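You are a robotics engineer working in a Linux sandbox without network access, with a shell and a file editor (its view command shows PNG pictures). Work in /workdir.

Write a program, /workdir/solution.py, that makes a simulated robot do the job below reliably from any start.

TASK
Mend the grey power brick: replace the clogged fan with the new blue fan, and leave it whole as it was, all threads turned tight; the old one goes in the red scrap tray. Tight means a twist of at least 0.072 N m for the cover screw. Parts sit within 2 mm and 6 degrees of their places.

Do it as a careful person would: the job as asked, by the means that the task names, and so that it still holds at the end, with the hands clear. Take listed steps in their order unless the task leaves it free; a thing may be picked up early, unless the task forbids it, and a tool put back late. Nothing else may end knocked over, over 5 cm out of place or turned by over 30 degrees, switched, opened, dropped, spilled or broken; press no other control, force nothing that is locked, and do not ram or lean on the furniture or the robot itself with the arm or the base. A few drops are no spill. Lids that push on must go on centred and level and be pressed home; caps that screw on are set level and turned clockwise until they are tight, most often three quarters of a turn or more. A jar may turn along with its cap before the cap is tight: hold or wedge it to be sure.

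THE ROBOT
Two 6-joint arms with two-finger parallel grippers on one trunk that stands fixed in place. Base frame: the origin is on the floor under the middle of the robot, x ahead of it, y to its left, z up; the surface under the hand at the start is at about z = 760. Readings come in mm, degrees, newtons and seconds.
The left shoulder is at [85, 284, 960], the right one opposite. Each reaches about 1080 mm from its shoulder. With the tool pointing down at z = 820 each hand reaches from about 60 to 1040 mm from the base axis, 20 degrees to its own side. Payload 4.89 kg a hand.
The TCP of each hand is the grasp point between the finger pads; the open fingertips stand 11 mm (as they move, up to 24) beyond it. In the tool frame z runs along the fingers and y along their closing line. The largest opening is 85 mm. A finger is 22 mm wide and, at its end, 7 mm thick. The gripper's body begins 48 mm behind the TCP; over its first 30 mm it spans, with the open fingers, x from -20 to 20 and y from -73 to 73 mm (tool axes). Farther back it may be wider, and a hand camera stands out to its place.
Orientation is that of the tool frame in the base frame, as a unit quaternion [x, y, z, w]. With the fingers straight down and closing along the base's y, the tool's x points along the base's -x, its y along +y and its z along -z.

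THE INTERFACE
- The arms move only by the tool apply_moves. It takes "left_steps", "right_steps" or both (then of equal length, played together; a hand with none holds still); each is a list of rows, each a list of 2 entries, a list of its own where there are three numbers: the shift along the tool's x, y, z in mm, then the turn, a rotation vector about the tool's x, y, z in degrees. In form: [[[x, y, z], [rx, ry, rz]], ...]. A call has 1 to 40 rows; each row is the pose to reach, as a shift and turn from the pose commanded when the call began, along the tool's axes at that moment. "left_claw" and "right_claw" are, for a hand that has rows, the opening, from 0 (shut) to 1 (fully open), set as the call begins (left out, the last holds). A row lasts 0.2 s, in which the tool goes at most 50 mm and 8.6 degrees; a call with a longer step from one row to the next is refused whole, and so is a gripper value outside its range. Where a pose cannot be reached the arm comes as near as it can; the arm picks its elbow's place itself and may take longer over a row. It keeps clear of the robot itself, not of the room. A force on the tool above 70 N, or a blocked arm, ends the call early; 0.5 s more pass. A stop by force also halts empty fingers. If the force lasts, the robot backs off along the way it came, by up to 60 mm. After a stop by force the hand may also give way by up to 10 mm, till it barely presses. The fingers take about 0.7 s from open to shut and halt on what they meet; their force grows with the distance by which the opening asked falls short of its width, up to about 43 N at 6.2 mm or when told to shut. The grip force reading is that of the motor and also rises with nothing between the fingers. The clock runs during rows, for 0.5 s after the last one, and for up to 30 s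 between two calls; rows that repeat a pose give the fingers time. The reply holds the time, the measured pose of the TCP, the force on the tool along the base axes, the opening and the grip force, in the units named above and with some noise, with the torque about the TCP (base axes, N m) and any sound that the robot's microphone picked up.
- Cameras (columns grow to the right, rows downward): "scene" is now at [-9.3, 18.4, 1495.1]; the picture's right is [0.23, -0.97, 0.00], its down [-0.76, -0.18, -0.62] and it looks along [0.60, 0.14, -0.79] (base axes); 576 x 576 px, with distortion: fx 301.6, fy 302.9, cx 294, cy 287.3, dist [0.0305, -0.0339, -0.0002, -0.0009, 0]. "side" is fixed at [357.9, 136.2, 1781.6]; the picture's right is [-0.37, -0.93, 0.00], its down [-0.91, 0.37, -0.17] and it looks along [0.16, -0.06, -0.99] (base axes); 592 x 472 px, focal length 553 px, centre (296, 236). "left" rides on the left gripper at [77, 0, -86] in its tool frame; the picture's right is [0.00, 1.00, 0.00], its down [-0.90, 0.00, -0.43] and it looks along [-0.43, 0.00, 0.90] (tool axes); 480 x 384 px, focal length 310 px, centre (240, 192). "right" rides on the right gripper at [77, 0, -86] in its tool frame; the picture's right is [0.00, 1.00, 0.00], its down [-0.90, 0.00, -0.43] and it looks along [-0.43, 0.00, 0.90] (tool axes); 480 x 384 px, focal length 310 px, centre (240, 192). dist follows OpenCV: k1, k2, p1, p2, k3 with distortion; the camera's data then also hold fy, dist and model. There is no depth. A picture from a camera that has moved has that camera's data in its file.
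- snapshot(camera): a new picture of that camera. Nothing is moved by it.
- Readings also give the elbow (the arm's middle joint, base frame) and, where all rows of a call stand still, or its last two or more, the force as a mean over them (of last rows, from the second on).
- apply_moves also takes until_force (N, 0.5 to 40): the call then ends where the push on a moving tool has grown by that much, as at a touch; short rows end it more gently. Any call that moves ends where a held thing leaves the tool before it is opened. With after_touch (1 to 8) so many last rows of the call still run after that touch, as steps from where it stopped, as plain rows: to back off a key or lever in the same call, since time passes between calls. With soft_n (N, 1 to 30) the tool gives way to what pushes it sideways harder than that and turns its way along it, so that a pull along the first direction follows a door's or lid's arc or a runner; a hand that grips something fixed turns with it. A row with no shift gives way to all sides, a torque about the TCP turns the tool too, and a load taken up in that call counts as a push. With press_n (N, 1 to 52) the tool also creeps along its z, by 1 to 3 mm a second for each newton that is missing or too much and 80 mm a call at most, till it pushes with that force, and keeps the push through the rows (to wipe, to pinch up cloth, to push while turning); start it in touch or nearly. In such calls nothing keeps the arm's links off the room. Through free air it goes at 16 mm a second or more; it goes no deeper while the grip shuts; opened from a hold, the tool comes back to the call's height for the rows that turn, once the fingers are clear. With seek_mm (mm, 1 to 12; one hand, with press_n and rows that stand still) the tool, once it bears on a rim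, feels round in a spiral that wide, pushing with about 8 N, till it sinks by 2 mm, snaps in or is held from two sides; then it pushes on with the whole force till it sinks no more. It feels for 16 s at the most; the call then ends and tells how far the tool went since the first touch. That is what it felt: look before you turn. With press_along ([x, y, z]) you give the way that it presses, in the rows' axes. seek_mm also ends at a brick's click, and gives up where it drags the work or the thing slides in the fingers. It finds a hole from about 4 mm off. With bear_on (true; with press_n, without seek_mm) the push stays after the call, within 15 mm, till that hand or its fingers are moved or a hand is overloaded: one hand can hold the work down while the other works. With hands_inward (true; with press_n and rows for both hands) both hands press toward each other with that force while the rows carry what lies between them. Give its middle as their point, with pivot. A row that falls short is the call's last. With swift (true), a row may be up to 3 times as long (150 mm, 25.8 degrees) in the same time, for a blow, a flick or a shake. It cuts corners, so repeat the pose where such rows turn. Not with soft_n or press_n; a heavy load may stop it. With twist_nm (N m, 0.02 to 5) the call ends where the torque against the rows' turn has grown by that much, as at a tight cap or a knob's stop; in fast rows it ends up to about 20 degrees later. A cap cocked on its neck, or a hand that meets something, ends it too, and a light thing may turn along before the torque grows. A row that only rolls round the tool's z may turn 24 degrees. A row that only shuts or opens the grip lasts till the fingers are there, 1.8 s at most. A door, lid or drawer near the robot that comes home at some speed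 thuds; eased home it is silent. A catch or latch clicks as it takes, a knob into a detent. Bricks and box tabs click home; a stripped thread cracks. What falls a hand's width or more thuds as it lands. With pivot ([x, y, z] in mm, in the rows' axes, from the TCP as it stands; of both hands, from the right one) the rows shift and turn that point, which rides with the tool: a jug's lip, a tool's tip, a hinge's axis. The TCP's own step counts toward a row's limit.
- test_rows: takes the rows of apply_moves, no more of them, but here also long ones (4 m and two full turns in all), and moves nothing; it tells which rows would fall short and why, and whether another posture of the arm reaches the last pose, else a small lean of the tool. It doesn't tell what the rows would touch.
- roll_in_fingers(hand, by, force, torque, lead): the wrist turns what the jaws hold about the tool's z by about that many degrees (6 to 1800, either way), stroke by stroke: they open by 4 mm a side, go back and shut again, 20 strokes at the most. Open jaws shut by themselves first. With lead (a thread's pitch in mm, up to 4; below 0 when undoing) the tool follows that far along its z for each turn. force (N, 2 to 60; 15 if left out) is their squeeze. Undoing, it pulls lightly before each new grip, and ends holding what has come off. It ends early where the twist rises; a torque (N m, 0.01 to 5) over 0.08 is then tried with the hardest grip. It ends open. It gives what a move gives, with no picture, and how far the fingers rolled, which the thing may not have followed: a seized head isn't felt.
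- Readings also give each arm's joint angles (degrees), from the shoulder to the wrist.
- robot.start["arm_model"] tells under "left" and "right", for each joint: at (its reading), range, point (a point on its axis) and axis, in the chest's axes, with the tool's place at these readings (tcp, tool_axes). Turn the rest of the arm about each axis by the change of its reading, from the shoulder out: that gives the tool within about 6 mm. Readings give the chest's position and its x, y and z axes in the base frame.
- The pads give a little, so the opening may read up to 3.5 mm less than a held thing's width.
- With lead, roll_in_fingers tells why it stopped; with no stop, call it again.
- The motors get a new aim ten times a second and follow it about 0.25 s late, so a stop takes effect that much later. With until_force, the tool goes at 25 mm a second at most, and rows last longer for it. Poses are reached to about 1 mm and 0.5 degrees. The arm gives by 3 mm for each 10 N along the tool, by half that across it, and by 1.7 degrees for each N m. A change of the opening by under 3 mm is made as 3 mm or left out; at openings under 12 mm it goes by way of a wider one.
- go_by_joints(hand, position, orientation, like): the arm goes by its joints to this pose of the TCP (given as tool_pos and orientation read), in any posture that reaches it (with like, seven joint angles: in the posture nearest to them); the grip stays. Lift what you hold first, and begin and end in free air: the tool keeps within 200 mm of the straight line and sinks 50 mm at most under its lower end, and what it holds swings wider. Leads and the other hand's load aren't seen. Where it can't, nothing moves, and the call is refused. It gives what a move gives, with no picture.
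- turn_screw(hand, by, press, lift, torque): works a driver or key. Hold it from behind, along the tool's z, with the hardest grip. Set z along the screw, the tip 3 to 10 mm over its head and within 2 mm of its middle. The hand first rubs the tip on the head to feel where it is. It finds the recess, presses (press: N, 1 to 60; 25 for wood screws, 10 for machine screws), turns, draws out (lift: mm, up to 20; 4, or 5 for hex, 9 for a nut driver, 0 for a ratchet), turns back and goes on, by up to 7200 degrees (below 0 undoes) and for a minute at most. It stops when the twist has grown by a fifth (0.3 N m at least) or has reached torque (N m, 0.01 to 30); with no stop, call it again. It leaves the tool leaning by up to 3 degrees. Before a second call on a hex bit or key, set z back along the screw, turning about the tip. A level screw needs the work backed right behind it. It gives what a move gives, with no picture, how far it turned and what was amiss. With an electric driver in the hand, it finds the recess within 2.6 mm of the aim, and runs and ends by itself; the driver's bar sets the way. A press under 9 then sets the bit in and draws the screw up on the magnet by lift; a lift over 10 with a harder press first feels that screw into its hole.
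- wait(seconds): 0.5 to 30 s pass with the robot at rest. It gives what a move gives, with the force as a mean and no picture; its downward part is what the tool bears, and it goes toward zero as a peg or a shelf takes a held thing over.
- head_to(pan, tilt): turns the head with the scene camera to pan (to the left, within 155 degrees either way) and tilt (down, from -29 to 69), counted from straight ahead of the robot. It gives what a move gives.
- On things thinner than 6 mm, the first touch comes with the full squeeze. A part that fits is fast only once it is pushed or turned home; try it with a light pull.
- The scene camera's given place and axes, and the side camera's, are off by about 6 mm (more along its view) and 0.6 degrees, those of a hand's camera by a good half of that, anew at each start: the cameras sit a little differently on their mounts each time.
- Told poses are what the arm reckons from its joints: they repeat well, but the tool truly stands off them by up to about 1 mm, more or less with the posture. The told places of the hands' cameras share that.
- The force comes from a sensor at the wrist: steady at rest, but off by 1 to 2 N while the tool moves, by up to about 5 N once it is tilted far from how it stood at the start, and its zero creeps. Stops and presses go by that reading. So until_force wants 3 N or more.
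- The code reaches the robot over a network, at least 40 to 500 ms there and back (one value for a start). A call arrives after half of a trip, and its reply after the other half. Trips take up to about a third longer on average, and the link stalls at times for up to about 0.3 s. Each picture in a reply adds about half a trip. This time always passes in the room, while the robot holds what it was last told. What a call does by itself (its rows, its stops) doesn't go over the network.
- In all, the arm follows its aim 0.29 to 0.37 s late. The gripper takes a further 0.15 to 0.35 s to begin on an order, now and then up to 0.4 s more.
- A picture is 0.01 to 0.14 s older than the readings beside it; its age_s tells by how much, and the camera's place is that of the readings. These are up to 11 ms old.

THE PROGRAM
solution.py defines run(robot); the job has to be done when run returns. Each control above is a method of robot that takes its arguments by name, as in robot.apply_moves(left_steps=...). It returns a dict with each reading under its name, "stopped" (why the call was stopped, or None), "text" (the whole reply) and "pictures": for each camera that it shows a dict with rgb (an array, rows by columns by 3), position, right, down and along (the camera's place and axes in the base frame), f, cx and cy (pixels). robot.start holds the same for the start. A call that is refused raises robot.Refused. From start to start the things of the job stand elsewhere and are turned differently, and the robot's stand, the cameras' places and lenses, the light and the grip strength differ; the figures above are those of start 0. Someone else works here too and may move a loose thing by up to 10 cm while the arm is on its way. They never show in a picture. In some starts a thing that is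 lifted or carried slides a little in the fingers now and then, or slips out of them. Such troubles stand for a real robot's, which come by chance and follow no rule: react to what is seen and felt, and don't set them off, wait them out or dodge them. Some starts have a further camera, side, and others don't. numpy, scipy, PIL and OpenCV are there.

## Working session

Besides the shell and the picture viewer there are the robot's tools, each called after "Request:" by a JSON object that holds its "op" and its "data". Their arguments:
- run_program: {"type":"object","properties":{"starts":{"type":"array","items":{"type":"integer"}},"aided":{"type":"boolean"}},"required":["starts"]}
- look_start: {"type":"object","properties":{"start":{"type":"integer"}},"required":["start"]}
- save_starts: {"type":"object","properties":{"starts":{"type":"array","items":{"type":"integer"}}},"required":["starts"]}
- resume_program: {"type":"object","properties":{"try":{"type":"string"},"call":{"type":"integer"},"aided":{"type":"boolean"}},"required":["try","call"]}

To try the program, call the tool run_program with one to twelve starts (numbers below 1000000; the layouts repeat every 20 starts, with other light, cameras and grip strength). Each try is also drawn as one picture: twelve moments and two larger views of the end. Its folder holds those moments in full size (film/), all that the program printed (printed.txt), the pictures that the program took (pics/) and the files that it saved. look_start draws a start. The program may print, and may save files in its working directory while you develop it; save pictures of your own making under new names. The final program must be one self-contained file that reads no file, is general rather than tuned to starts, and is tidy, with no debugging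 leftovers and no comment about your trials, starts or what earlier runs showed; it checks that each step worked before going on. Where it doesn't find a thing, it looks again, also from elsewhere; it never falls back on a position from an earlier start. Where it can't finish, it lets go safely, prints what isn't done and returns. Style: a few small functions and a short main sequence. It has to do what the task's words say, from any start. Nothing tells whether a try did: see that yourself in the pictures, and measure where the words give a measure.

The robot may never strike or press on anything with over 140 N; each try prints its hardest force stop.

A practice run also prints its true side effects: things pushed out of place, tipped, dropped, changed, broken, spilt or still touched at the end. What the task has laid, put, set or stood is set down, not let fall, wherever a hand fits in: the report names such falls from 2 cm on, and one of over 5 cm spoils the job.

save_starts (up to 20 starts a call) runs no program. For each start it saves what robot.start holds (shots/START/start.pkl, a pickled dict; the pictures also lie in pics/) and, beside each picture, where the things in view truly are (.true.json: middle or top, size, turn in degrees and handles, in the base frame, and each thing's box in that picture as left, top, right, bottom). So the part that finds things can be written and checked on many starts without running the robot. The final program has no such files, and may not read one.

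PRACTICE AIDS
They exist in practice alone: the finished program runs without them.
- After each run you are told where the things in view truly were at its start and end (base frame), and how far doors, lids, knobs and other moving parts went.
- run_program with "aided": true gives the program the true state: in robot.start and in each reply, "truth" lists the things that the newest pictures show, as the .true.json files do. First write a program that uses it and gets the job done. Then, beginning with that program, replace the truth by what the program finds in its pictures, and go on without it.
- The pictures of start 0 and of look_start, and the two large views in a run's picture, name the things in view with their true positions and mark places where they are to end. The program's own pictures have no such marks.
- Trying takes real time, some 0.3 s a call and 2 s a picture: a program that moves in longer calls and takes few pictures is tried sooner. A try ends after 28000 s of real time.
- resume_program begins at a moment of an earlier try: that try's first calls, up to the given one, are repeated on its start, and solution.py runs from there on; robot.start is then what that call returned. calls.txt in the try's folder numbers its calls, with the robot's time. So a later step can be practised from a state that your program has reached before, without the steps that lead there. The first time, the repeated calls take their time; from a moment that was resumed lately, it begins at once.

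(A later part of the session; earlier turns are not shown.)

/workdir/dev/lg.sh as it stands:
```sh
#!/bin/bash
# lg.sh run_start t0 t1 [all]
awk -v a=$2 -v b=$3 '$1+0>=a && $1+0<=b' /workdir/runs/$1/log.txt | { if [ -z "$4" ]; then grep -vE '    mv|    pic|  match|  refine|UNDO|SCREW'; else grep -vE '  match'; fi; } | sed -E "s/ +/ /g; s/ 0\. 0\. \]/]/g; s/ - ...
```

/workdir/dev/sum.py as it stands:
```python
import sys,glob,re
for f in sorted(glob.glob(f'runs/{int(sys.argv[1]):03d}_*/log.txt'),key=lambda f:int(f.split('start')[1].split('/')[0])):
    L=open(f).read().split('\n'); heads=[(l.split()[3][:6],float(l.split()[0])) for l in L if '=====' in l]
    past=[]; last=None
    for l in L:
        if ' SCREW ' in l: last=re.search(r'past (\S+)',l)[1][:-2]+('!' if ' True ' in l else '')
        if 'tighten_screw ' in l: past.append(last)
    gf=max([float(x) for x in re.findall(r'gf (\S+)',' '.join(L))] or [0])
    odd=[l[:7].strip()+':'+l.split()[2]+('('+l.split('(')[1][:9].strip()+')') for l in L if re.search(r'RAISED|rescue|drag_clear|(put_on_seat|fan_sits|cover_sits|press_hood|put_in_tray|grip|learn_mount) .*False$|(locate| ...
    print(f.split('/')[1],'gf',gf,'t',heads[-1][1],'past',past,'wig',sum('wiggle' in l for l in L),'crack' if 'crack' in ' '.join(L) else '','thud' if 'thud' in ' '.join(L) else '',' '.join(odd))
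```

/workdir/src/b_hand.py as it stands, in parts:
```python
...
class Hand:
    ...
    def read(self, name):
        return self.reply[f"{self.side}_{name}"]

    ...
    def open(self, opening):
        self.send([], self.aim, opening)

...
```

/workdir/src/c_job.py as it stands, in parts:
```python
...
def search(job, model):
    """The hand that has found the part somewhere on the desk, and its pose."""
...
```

```bash
cd /workdir; python dev/sum.py 60
```

```text
060_start100 gf 33.5 t 1025.7 past [None, None, None, None] wig 0   
060_start102 gf 38.5 t 993.3 past [None, None, None, None] wig 1   
060_start104 gf 41.6 t 1067.4 past [None, None, None, None] wig 0   590.3:put_on_seat(left)  ->) 701.9:pick_up(cover lef) 705.1:rescue(cover)  -)
060_start106 gf 35.5 t 882.1 past [None, None, None, None] wig 0   
060_start108 gf 35.6 t 861.1 past [None, None, None, None] wig 0   
060_start110 gf 34.7 t 890.5 past [None, None, None, None] wig 0   
060_start113 gf 33.7 t 975.7 past [None, None, None, None] wig 1   
060_start115 gf 42.3 t 957.6 past [None, None, None, None] wig 1   444.4:put_on_seat(left)  ->) 547.5:pick_up(cover lef) 565.4:drag_clear(left cove) 565.4:rescue(cover)  -)
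060_start117 gf 32.5 t 1065.9 past [None, None, None, None] wig 1   
060_start119 gf 31.5 t 919.7 past [None, None, None, None] wig 1   14.8:locate(left powe)
```

```bash
cd /workdir; cat > dev/tq.py <<'E'
import sys,glob,re
for f in sorted(glob.glob(f'runs/{int(sys.argv[1]):03d}_*/log.txt'),key=lambda f:int(f.split('start')[1].split('/')[0])):
    L=open(f).read().split('\n'); out=[]; cur=[]; base=0; j0=0
    for l in L:
        m=re.search(r" mv (\w) .* j7 (\S+) .* Tz (\S+) op (\S+)",l)
        if m:
            if 'twist_nm' not in l: base=float(m[3]); j0=float(m[2])
            elif "0.085" in l or "0.15" in l: cur.append('%d%s%d'%(abs(float(m[2])-j0),'!' if 'stopped' in l else '~',100*abs(float(m[3])-base)))
        if 'tighten_screw ' in l: out.append(' '.join(cur[-4:])); cur=[]
    print(f.split('/')[1][4:],' | '.join(out))
E
python dev/tq.py 60; W=150 dev/lg.sh 060_start104 560 720 | cut -c1-150 | head -50
```

```text
start100 1!4 44~5 44~7 44~1 | 4!5 45~5 45~6 45~7 | 11!3 45~5 44~8 44~7 | 12!2 44~4 44~3 44~3
start102 7!2 44~5 44~5 45~4 | 8!3 44~7 44~6 44~5 | 11!2 44~5 45~4 44~5 | 12!4 44~5 44~6 45~7
start104 4!2 12!5 | 5!3 23!6 | 5!5 18!4 | 11!2 30!3
start106 3!5 44~10 45~6 45~6 | 2!1 44~5 44~9 44~8 | 8!5 44~9 45~9 44~6 | 9!6 44~10 44~5 44~11
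start108 6!1 44~8 44~6 45~5 | 5!1 44~12 44~4 44~6 | 2!0 44~10 44~9 44~8 | 14!4 44~8 44~4 44~4
start110 7!3 45~8 44~5 44~11 | 15!3 44~0 45~5 44~5 | 7!4 44~4 44~5 44~4 | 3!1 44~9 44~10 44~7
start113 10!5 45~6 45~3 45~5 | 24!7 44~6 44~6 44~6 | 14!1 44~6 44~6 44~3 | 4!4 44~7 45~6 44~9
start115 4!3 14!5 | 15!6 44~8 40!3 | 9!3 22!5 | 5!4 44~6 44~9 45~9
start117 10!3 44~7 45~5 45~6 | 6!0 45~6 45~1 44~4 | 7!2 44~2 44~4 45~6 | 10!4 45~5 44~4 44~9
start119 2!3 45~6 44~7 44~7 | 5!3 44~6 44~9 44~3 | 5!6 44~5 45~7 44~9 | 4!3 44~11 44~6 45~6
 570.0 #244 locate (left open case [865.51 135.78 789.62 259.41]) -> [865.68 135.78 789.62 259.4]
 572.9 #246 locate (left new fan [ 825.46 -10.23 769.92 -100.88]) -> [ 825.89 -11.02 769.92 -100.96]
 572.9 #247 read_way_round (new fan [ 825.89 -11.02 769.92 -100.96]) -> [ 825.89 -11.02 769.92 -100.96]
 582.8 #250 grip (left new fan [ 825.89 -11.02 769.92 -100.96] -100.96) -> True
 584.8 #251 pick_up (new fan left [858.99 100.88 799.92 259.41]) -> left
 586.2 #253 measure_load (left) -> [ 826.04 -11.3 817.59 -101.02 -0.93 0.22]
 588.8 #254 carry (left [859.15 100.89 799.92 259.4]) -> 813.43
 590.3 #256 measure_load (left) -> None
 590.3 #256 put_on_seat (left) -> False
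 590.3 #256 free_spot (new fan (left left)) -> [825.36 -10.17 769.92 259.4]
 593.3 #257 carry (left [825.36 -10.17 769.92 259.4]) -> 787.88
 599.0 #259 feel_down (left 787.88) {beyond: 15} -> -0.48
 601.3 #260 put_aside (left left) -> None
 604.1 #262 locate (left open case [865.68 135.78 789.62 259.4]) -> [865.66 135.84 789.62 259.4]
 607.1 #264 locate (left new fan [ 825.01 -10.26 769.92 -100.72]) -> [ 824.75 -9.55 769.92 -100.61]
 607.1 #265 read_way_round (new fan [ 824.75 -9.55 769.92 -100.61]) -> [ 824.75 -9.55 769.92 -100.61]
 617.4 #268 grip (left new fan [ 824.75 -9.55 769.92 -100.61] -100.61) -> True
 619.4 #269 pick_up (new fan left [859.15 100.89 799.92 259.4]) -> left
 620.9 #271 measure_load (left) -> [ 825.02 -9.36 817.57 -100.69 -0.15 -0.22]
 623.4 #272 carry (left [859.13 100.95 799.92 259.4]) -> 813.54
 624.9 #274 measure_load (left) -> [ 859.45 100.76 818.13 -100.71 -0.13 0.01]
 626.9 #275 carry (left [859.13 100.95 799.92 259.4]) -> 813.39
 631.2 #277 feel_down (left 813.39) -> 0.31
 631.2 #277 work_in (left 813.39) -> True
 639.0 #282 locate (left open case [865.66 135.84 789.62 259.4]) -> [865.65 135.75 789.62 259.38]
 639.0 #282 fan_sits () -> True
 639.0 #282 put_on_seat (left) -> True
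 639.0 #282 ===== close_up real 971 
 642.2 #284 locate (left open case [865.65 135.75 789.62 259.38]) -> [865.6 135.46 789.62 259.38]
 645.2 #286 locate (left fan hood [874.56 321.28 768.42 259.41]) -> [874.88 320.36 768.42 259.55]
 654.7 #289 grip (left fan hood [874.88 320.36 768.42 259.55] 79.55) -> True
 656.8 #290 pick_up (fan hood left [858.96 100.07 804.52 259.38]) -> left
 658.2 #292 measure_load (left) -> [875.75 320.7 816.38 259.77 -0.62 -0.13]
 661.6 #293 carry (left [858.91 99.78 804.52 259.38]) -> 819.54
 663.0 #295 measure_load (left) -> [858.47 100.73 815.46 258.99 -0.43 -0.74]
 665.1 #296 carry (left [858.91 99.78 804.52 259.38]) -> 820.45
 669.1 #298 feel_down (left 820.45) -> -0.95
 669.1 #298 work_in (left 820.45) -> True
 680.3 #303 feel_down (left 827.38) -> 0.62
 684.5 #305 press_hood () -> True
 684.5 #305 put_on_seat (left) -> True
 687.5 #307 locate (left open case [865.6 135.46 789.62 259.38]) -> [865.32 135.73 789.62 259.28]
 690.4 #309 locate (left cover [773.28 198.2 780.92 259.36]) -> [773.68 198.02 780.92 259.23]
 690.4 #310 read_way_round (cover [773.68 198.02 780.92 259.23]) -> [773.68 198.02 780.92 259.23]
 700.2 #313 grip (left cover [773.68 198.02 780.92 259.23] 79.23) -> True
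 701.9 #314 pick_up (cover left [865.6 135.46 807.92 259.38]) RAISED Slipped(array([773.43, 198.07, 800.62, 259.23, 0. , 0. ]))
 705.1 #316 rescue (cover) -> None
 710.4 #318 locate (left open case [865.32 135.73 789.62 259.28]) -> [865.09 135.56 789.62 259.25]
 713.3 #320 locate (left cover [776.52 197.74 780.92 259.77]) -> [776.4 197.94 780.92 259.8]
 713.3 #321 read_way_round (cover [776.4 197.94 780.92 259.8]) -> [776.4 197.94 780.92 259.8]
```

```bash
cd /workdir; W=130 dev/lg.sh 060_start115 420 600 | cut -c1-130 | grep -vE 'locate|carry' | head -40; t=$(grep -m1 'tighten_screw ' runs/060_start110/log.txt | awk '{print $1}'); W=150 dev/lg.sh 060_start110 $(python -c "print($t-22)") $t all
```

```text
 422.4 #184 put_in_tray (left) -> True
 422.4 #184 ===== fit_new_fan real 755 
 434.3 #193 search (new fan) -> (left [454.03 133.26 770.02 38.72])
 434.3 #194 read_way_round (new fan [454.03 133.26 770.02 38.72]) -> [454.03 133.26 770.02 218.72]
 442.5 #197 grip (left new fan [454.03 133.26 770.02 218.72] -51.28) -> True
 444.4 #198 pick_up (new fan left [595.28 77.56 800.02 219.54]) -> left
 444.4 #198 put_on_seat (left) -> False
 444.4 #198 free_spot (new fan (left left)) -> [491.55 112.44 770.02 219.55]
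 451.4 #201 feel_down (left 784.10) {beyond: 15} -> 0.10
 453.7 #202 put_aside (left left) -> None
 458.3 #207 read_way_round (new fan [491.69 112.8 770.02 219.59]) -> [491.69 112.8 770.02 219.59]
 467.5 #210 grip (left new fan [491.69 112.8 770.02 219.59] 39.59) -> True
 469.4 #211 pick_up (new fan left [595.16 77.52 800.02 219.55]) -> left
 470.7 #213 measure_load (left) -> [492.05 113.46 817.6 219.46 0.64 -0.5 ]
 474.1 #216 measure_load (left) -> [595.45 77.55 817.75 219.39 0.53 -0.03]
 480.2 #219 feel_down (left 814.26) -> -0.36
 480.2 #219 work_in (left 814.26) -> True
 486.6 #224 fan_sits () -> True
 486.6 #224 put_on_seat (left) -> True
 486.6 #224 ===== close_up real 833 
 500.7 #231 grip (left fan hood [756.17 202.49 768.52 219.4] 39.40) -> True
 502.6 #232 pick_up (fan hood left [594.54 76.74 804.62 219.49]) -> left
 503.9 #234 measure_load (left) -> [756.07 202.34 816.25 219.12 -0.87 0.3 ]
 508.0 #237 measure_load (left) -> None
 513.3 #240 feel_down (left 819.97) -> 4.13
 517.4 #241 wiggle (left 0.17 0.70) -> None
 517.4 #241 work_in (left 819.97) -> True
 527.8 #246 feel_down (left 827.48) -> 0.72
 531.8 #248 press_hood () -> True
 531.8 #248 put_on_seat (left) -> True
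 536.6 #253 read_way_round (cover [679.87 -59.46 781.02 279.67]) -> [679.87 -59.46 781.02 279.67]
 545.8 #256 grip (left cover [679.87 -59.46 781.02 279.67] -80.33) -> True
 547.5 #257 pick_up (cover left [622.59 99.94 808.02 219.5]) RAISED Slipped(array([679.67, -59.46, 804.02, 279.67, 0. , 0. ]))
 562.5 #262 feel_down (left 804.89) -> -0.09
 565.4 #264 drag_clear (left cover [679.61 -59.32 781.02 279.26]) -> None
 565.4 #264 rescue (cover) -> None
 570.6 #269 read_way_round (cover [679.45 -59.14 781.02 279.24]) -> [679.45 -59.14 781.02 279.24]
 579.7 #272 grip (left cover [679.45 -59.14 781.02 279.24] -80.76) -> True
 581.6 #273 pick_up (cover left [622.9 99.72 808.02 219.8]) -> left
 582.9 #275 measure_load (left) -> [679.7 -59.95 829.33 279.27 0.11 -0.35]
 574.9 #275 mv l 16 {twist_nm: 0.15, claw: 0.0} [614.8, 10.7, 833.4] j7 120.1 F [-0.4, 0.1, 0.2] Tz 0.08 op 8.8 gf 33.6 
 576.7 #276 mv l 4 {swift: 1, claw: 0.176} [614.0, 10.5, 833.4] j7 165.0 F [-0.3, 0.1, -0.1] Tz 0.0 op 15.1 gf 0.0 
 582.7 #277 mv l 16 {twist_nm: 0.15, claw: 0.0} [614.6, 10.7, 833.3] j7 120.3 F [-0.4, 0.4, 0.0] Tz 0.05 op 8.8 gf 33.9 
 584.7 #278 mv l 4 {swift: 1, claw: 0.176} [614.6, 9.9, 833.0] j7 164.8 F [-0.8, -0.1, 0.4] Tz 0.01 op 14.8 gf 0.2 
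 590.4 #279 mv l 16 {twist_nm: 0.15, claw: 0.0} [614.6, 10.1, 833.0] j7 120.0 F [-0.2, 0.4, -0.1] Tz 0.12 op 8.8 gf 34.6 
 591.9 #280 mv l 3 {claw: 0.176} [614.6, 10.1, 857.5] j7 119.7 F [-0.1, 0.2, -0.3] Tz -0.01 op 14.8 gf 0.0 
 591.9 #280 tighten_screw ((76 20)) -> None
```

```bash
cd /workdir; python dev/sum.py 45 | cut -c1-100;  python dev/sum.py 38 | cut -c1-100; python dev/tq.py 45; grep SCREW runs/045_start13/log.txt | sed -n '1,16p' | cut -c1-130
```

```text
045_start10 gf 33.5 t 597.2 past [] wig 4   510.5:put_on_seat(left)  ->) 511.7:rescue(cover)  -) 594
045_start11 gf 36.6 t 915.0 past ['20', '6', '8', '4'] wig 0   
045_start12 gf 29.4 t 604.1 past [None] wig 2   600.5:tighten_screw()
045_start13 gf 44.8 t 904.3 past ['-1!', '2', '1!', '5!'] wig 0   
045_start14 gf 36.5 t 798.0 past [None] wig 11   498.1:put_on_seat(left)  ->) 499.2:rescue(cover)  -
045_start15 gf 29.3 t 876.6 past ['-1', '-10', '7', '3'] wig 1   409.0:grip(left new) 409.0:pick_up(
045_start16 gf 35.4 t 587.6 past [None] wig 7   584.3:tighten_screw()
045_start18 gf 30.4 t 447.7 past [] wig 0   361.6:carry(left [ 52) 361.6:put_in_tray(left) RAI) 364.
045_start20 gf 38.5 t 920.5 past ['0!', '1!', '10', '4!'] wig 0   
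045_start21 gf 40.6 t 901.3 past ['5!', '1!', '8!', '7!'] wig 1   425.7:carry(left [ 57) 425.7:put_o
045_start37 gf 30.5 t 1068.1 past ['2', '0', '9', '3'] wig 1   
045_start39 gf 35.4 t 969.4 past ['3', '-1', '8', '2'] wig 1   13.3:locate(left powe) 20.9:locate(le
038_start2 gf 40.5 t 1009.9 past ['4', '3', '5!', '5!'] wig 0   485.1:put_on_seat(left)  ->) 570.5:p
038_start3 gf 44.4 t 1193.3 past ['2', '2!', '7!', '5!'] wig 5   453.6:take_out(cover)  -) 603.0:gri
038_start4 gf 32.5 t 803.6 past [] wig 2   632.1:put_on_seat(left)  ->) 658.2:locate(left open) 803.
038_start5 gf 32.4 t 919.9 past ['-7', '10', '3', '13'] wig 0   435.2:put_on_seat(left)  ->)
038_start6 gf 31.3 t 701.4 past [] wig 0   401.2:take_out(fan hood)) 517.3:locate(left new) 531.9:lo
038_start7 gf 32.4 t 892.0 past ['-8', '-6', '2', '-1'] wig 0   
038_start8 gf 33.5 t 828.0 past ['-6', '-1', '1', '2'] wig 0   
038_start9 gf 40.5 t 971.2 past ['30!', '0!', '7', '2'] wig 2   327.8:carry(left [738) 327.8:put_asi
start10 
start11 6!3 44~4 44~4 44~8 | 16!1 44~4 44~1 44~4 | 5!0 45~4 44~7 45~6 | 17!1 44~2 45~6 44~2
start12 
start13 7!1 10!0 | 3!1 44~6 44~9 45~8 | 10!3 16!3 | 24~1 0!3 7!4
start14 
start15 14!5 44~3 44~6 44~6 | 14!3 44~2 44~3 44~8 | 7!9 44~8 45~5 44~2 | 5!5 44~5 44~9 44~10
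start16 
start18 
start20 5!4 34!6 | 2!1 38!2 | 5!3 44~8 44~7 45~6 | 1!5 36!2
start21 25!0 44~7 6!2 | 2!6 10!3 | 5!2 10!1 | 0!5 14!4
start37 10!0 45~3 45~7 45~8 | 6!1 44~5 45~3 44~6 | 5!4 44~5 44~7 44~2 | 11!2 45~1 45~0 45~5
start39 5!2 45~6 44~1 45~7 | 0!4 44~3 45~0 45~6 | 5!2 44~7 45~6 44~7 | 16!5 45~7 45~5 44~3
 588.6 #315  SCREW 330 {'gap': 1.3, 'twist_nm': 0.07} False turned 330 past -28.0 brick -101.0 Tz -0.01 gf 44.3 z 0.3 
 597.4 #317  SCREW 330 {'gap': 1.3, 'twist_nm': 0.07} False turned 330 past -57.0 brick -100.0 Tz -0.01 gf 44.1 z 1.0 
 606.0 #319  SCREW 330 {'gap': 1.3, 'twist_nm': 0.07} False turned 330 past -86.0 brick -100.0 Tz 0.0 gf 44.1 z 0.7 
 614.5 #321  SCREW 330 {'gap': 1.3, 'twist_nm': 0.07} False turned 330 past -117.0 brick -100.0 Tz -0.01 gf 44.2 z 0.5 
 631.3 #323  SCREW 110 {'twist_nm': 0.06} True turned 101 past -19.0 brick -100.0 Tz -0.05 gf 43.7 z 0.4 
 638.7 #325  SCREW 25 {'twist_nm': 0.085} True turned 7 past -12.0 brick -100.0 Tz -0.01 gf 43.7 z 0.4 
 643.0 #327  SCREW 45 {'twist_nm': 0.15} True turned 10 past -1.0 brick -100.0 Tz -0.03 gf 43.5 z 0.4 
 662.4 #335  SCREW 330 {'gap': 1.3, 'twist_nm': 0.07} False turned 330 past -31.0 brick -100.0 Tz -0.02 gf 44.0 z 0.1 
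 671.9 #337  SCREW 330 {'gap': 1.3, 'twist_nm': 0.07} False turned 330 past -61.0 brick -100.0 Tz 0.0 gf 44.1 z 0.3 
 681.3 #339  SCREW 330 {'gap': 1.3, 'twist_nm': 0.07} False turned 330 past -91.0 brick -100.0 Tz 0.0 gf 43.8 z 0.8 
 689.9 #341  SCREW 330 {'gap': 1.3, 'twist_nm': 0.07} False turned 330 past -121.0 brick -100.0 Tz -0.01 gf 43.5 z 0.4 
 703.7 #343  SCREW 110 {'twist_nm': 0.06} False turned 110 past -15.0 brick -100.0 Tz -0.01 gf 43.8 z 0.6 
 707.9 #345  SCREW 110 {'twist_nm': 0.06} True turned 3 past -13.0 brick -100.0 Tz -0.06 gf 44.0 z 0.5 
 711.9 #347  SCREW 25 {'twist_nm': 0.085} True turned 3 past -11.0 brick -100.0 Tz -0.04 gf 43.4 z 0.4 
 719.9 #349  SCREW 45 {'twist_nm': 0.15} False turned 44 past -3.0 brick -101.0 Tz 0.05 gf 43.6 z 0.3 
 727.3 #351  SCREW 45 {'twist_nm': 0.15} False turned 45 past -1.0 brick -101.0 Tz 0.08 gf 43.5 z 0.3 
```

```bash
cd /workdir; cat > dev/tq2.py <<'E'
import sys,glob,re
for f in sorted(glob.glob(f'runs/{int(sys.argv[1]):03d}_*/log.txt'),key=lambda f:int(f.split('start')[1].split('/')[0])):
    out=[]; cur=[]; gf=0
    for l in open(f):
        m=re.search(r"SCREW (\d+) .* (True|False) turned (\S+) past (\S+) .* gf (\S+)",l)
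        if m and m[1]!='330' and (m[2]=='True' or m[1]!='110'): cur.append({'110':'a','25':'b'}.get(m[1],'')+m[4][:-2]+('!' if m[2]=='True' and m[1] not in('110','25') else '' if m[2]=='True' or m[1] not in ('110','25') else '~')); gf=m[5]
        if 'tighten_screw ' in l: out.append(' '.join(cur)); cur=[]
    if gf: print(f.split('/')[1][4:],gf,' | '.join(out))
E
python dev/tq2.py 45
```

```text
start11 35.7 a0 b6 15 18 20 | a-13 b-9 0 3 6 | a-5 b-1 4 6 8 | a-10 b-2 0 2 4
start13 43.8 a-19 b-12 -1! | a-13 b-11 -3 -1 2 | a-6 b-3 1! | a-10 b-4~ a-1 b0 5!
start15 28.7 a-18 b-13 -6 -4 -1 | a-27 b-23 -15 -13 -10 | a-7 b0 3 5 7 | a-6 b-5 -1 1 3
start20 38.4 a-14 b-9 0! | a-13 b-11 1! | a-5 b-1 5 8 10 | a-8 b-6 4!
start21 39.9 a-11 b-3 5 5! | a-11 b-8 1! | a-6 b-1 8! | a-1 b-1 7!
start37 29.7 a-11 b-5 -3 0 2 | a-16 b-10 -5 -2 0 | a-6 b0 4 6 9 | a-13 b-6 -1 1 3
start39 34.8 a-12 b-7 -2 0 3 | a-15 b-7~ a-7 b-7 -5 -3 -1 | a-5 b-2 4 6 8 | a-10 b-4 -2 0 2
```

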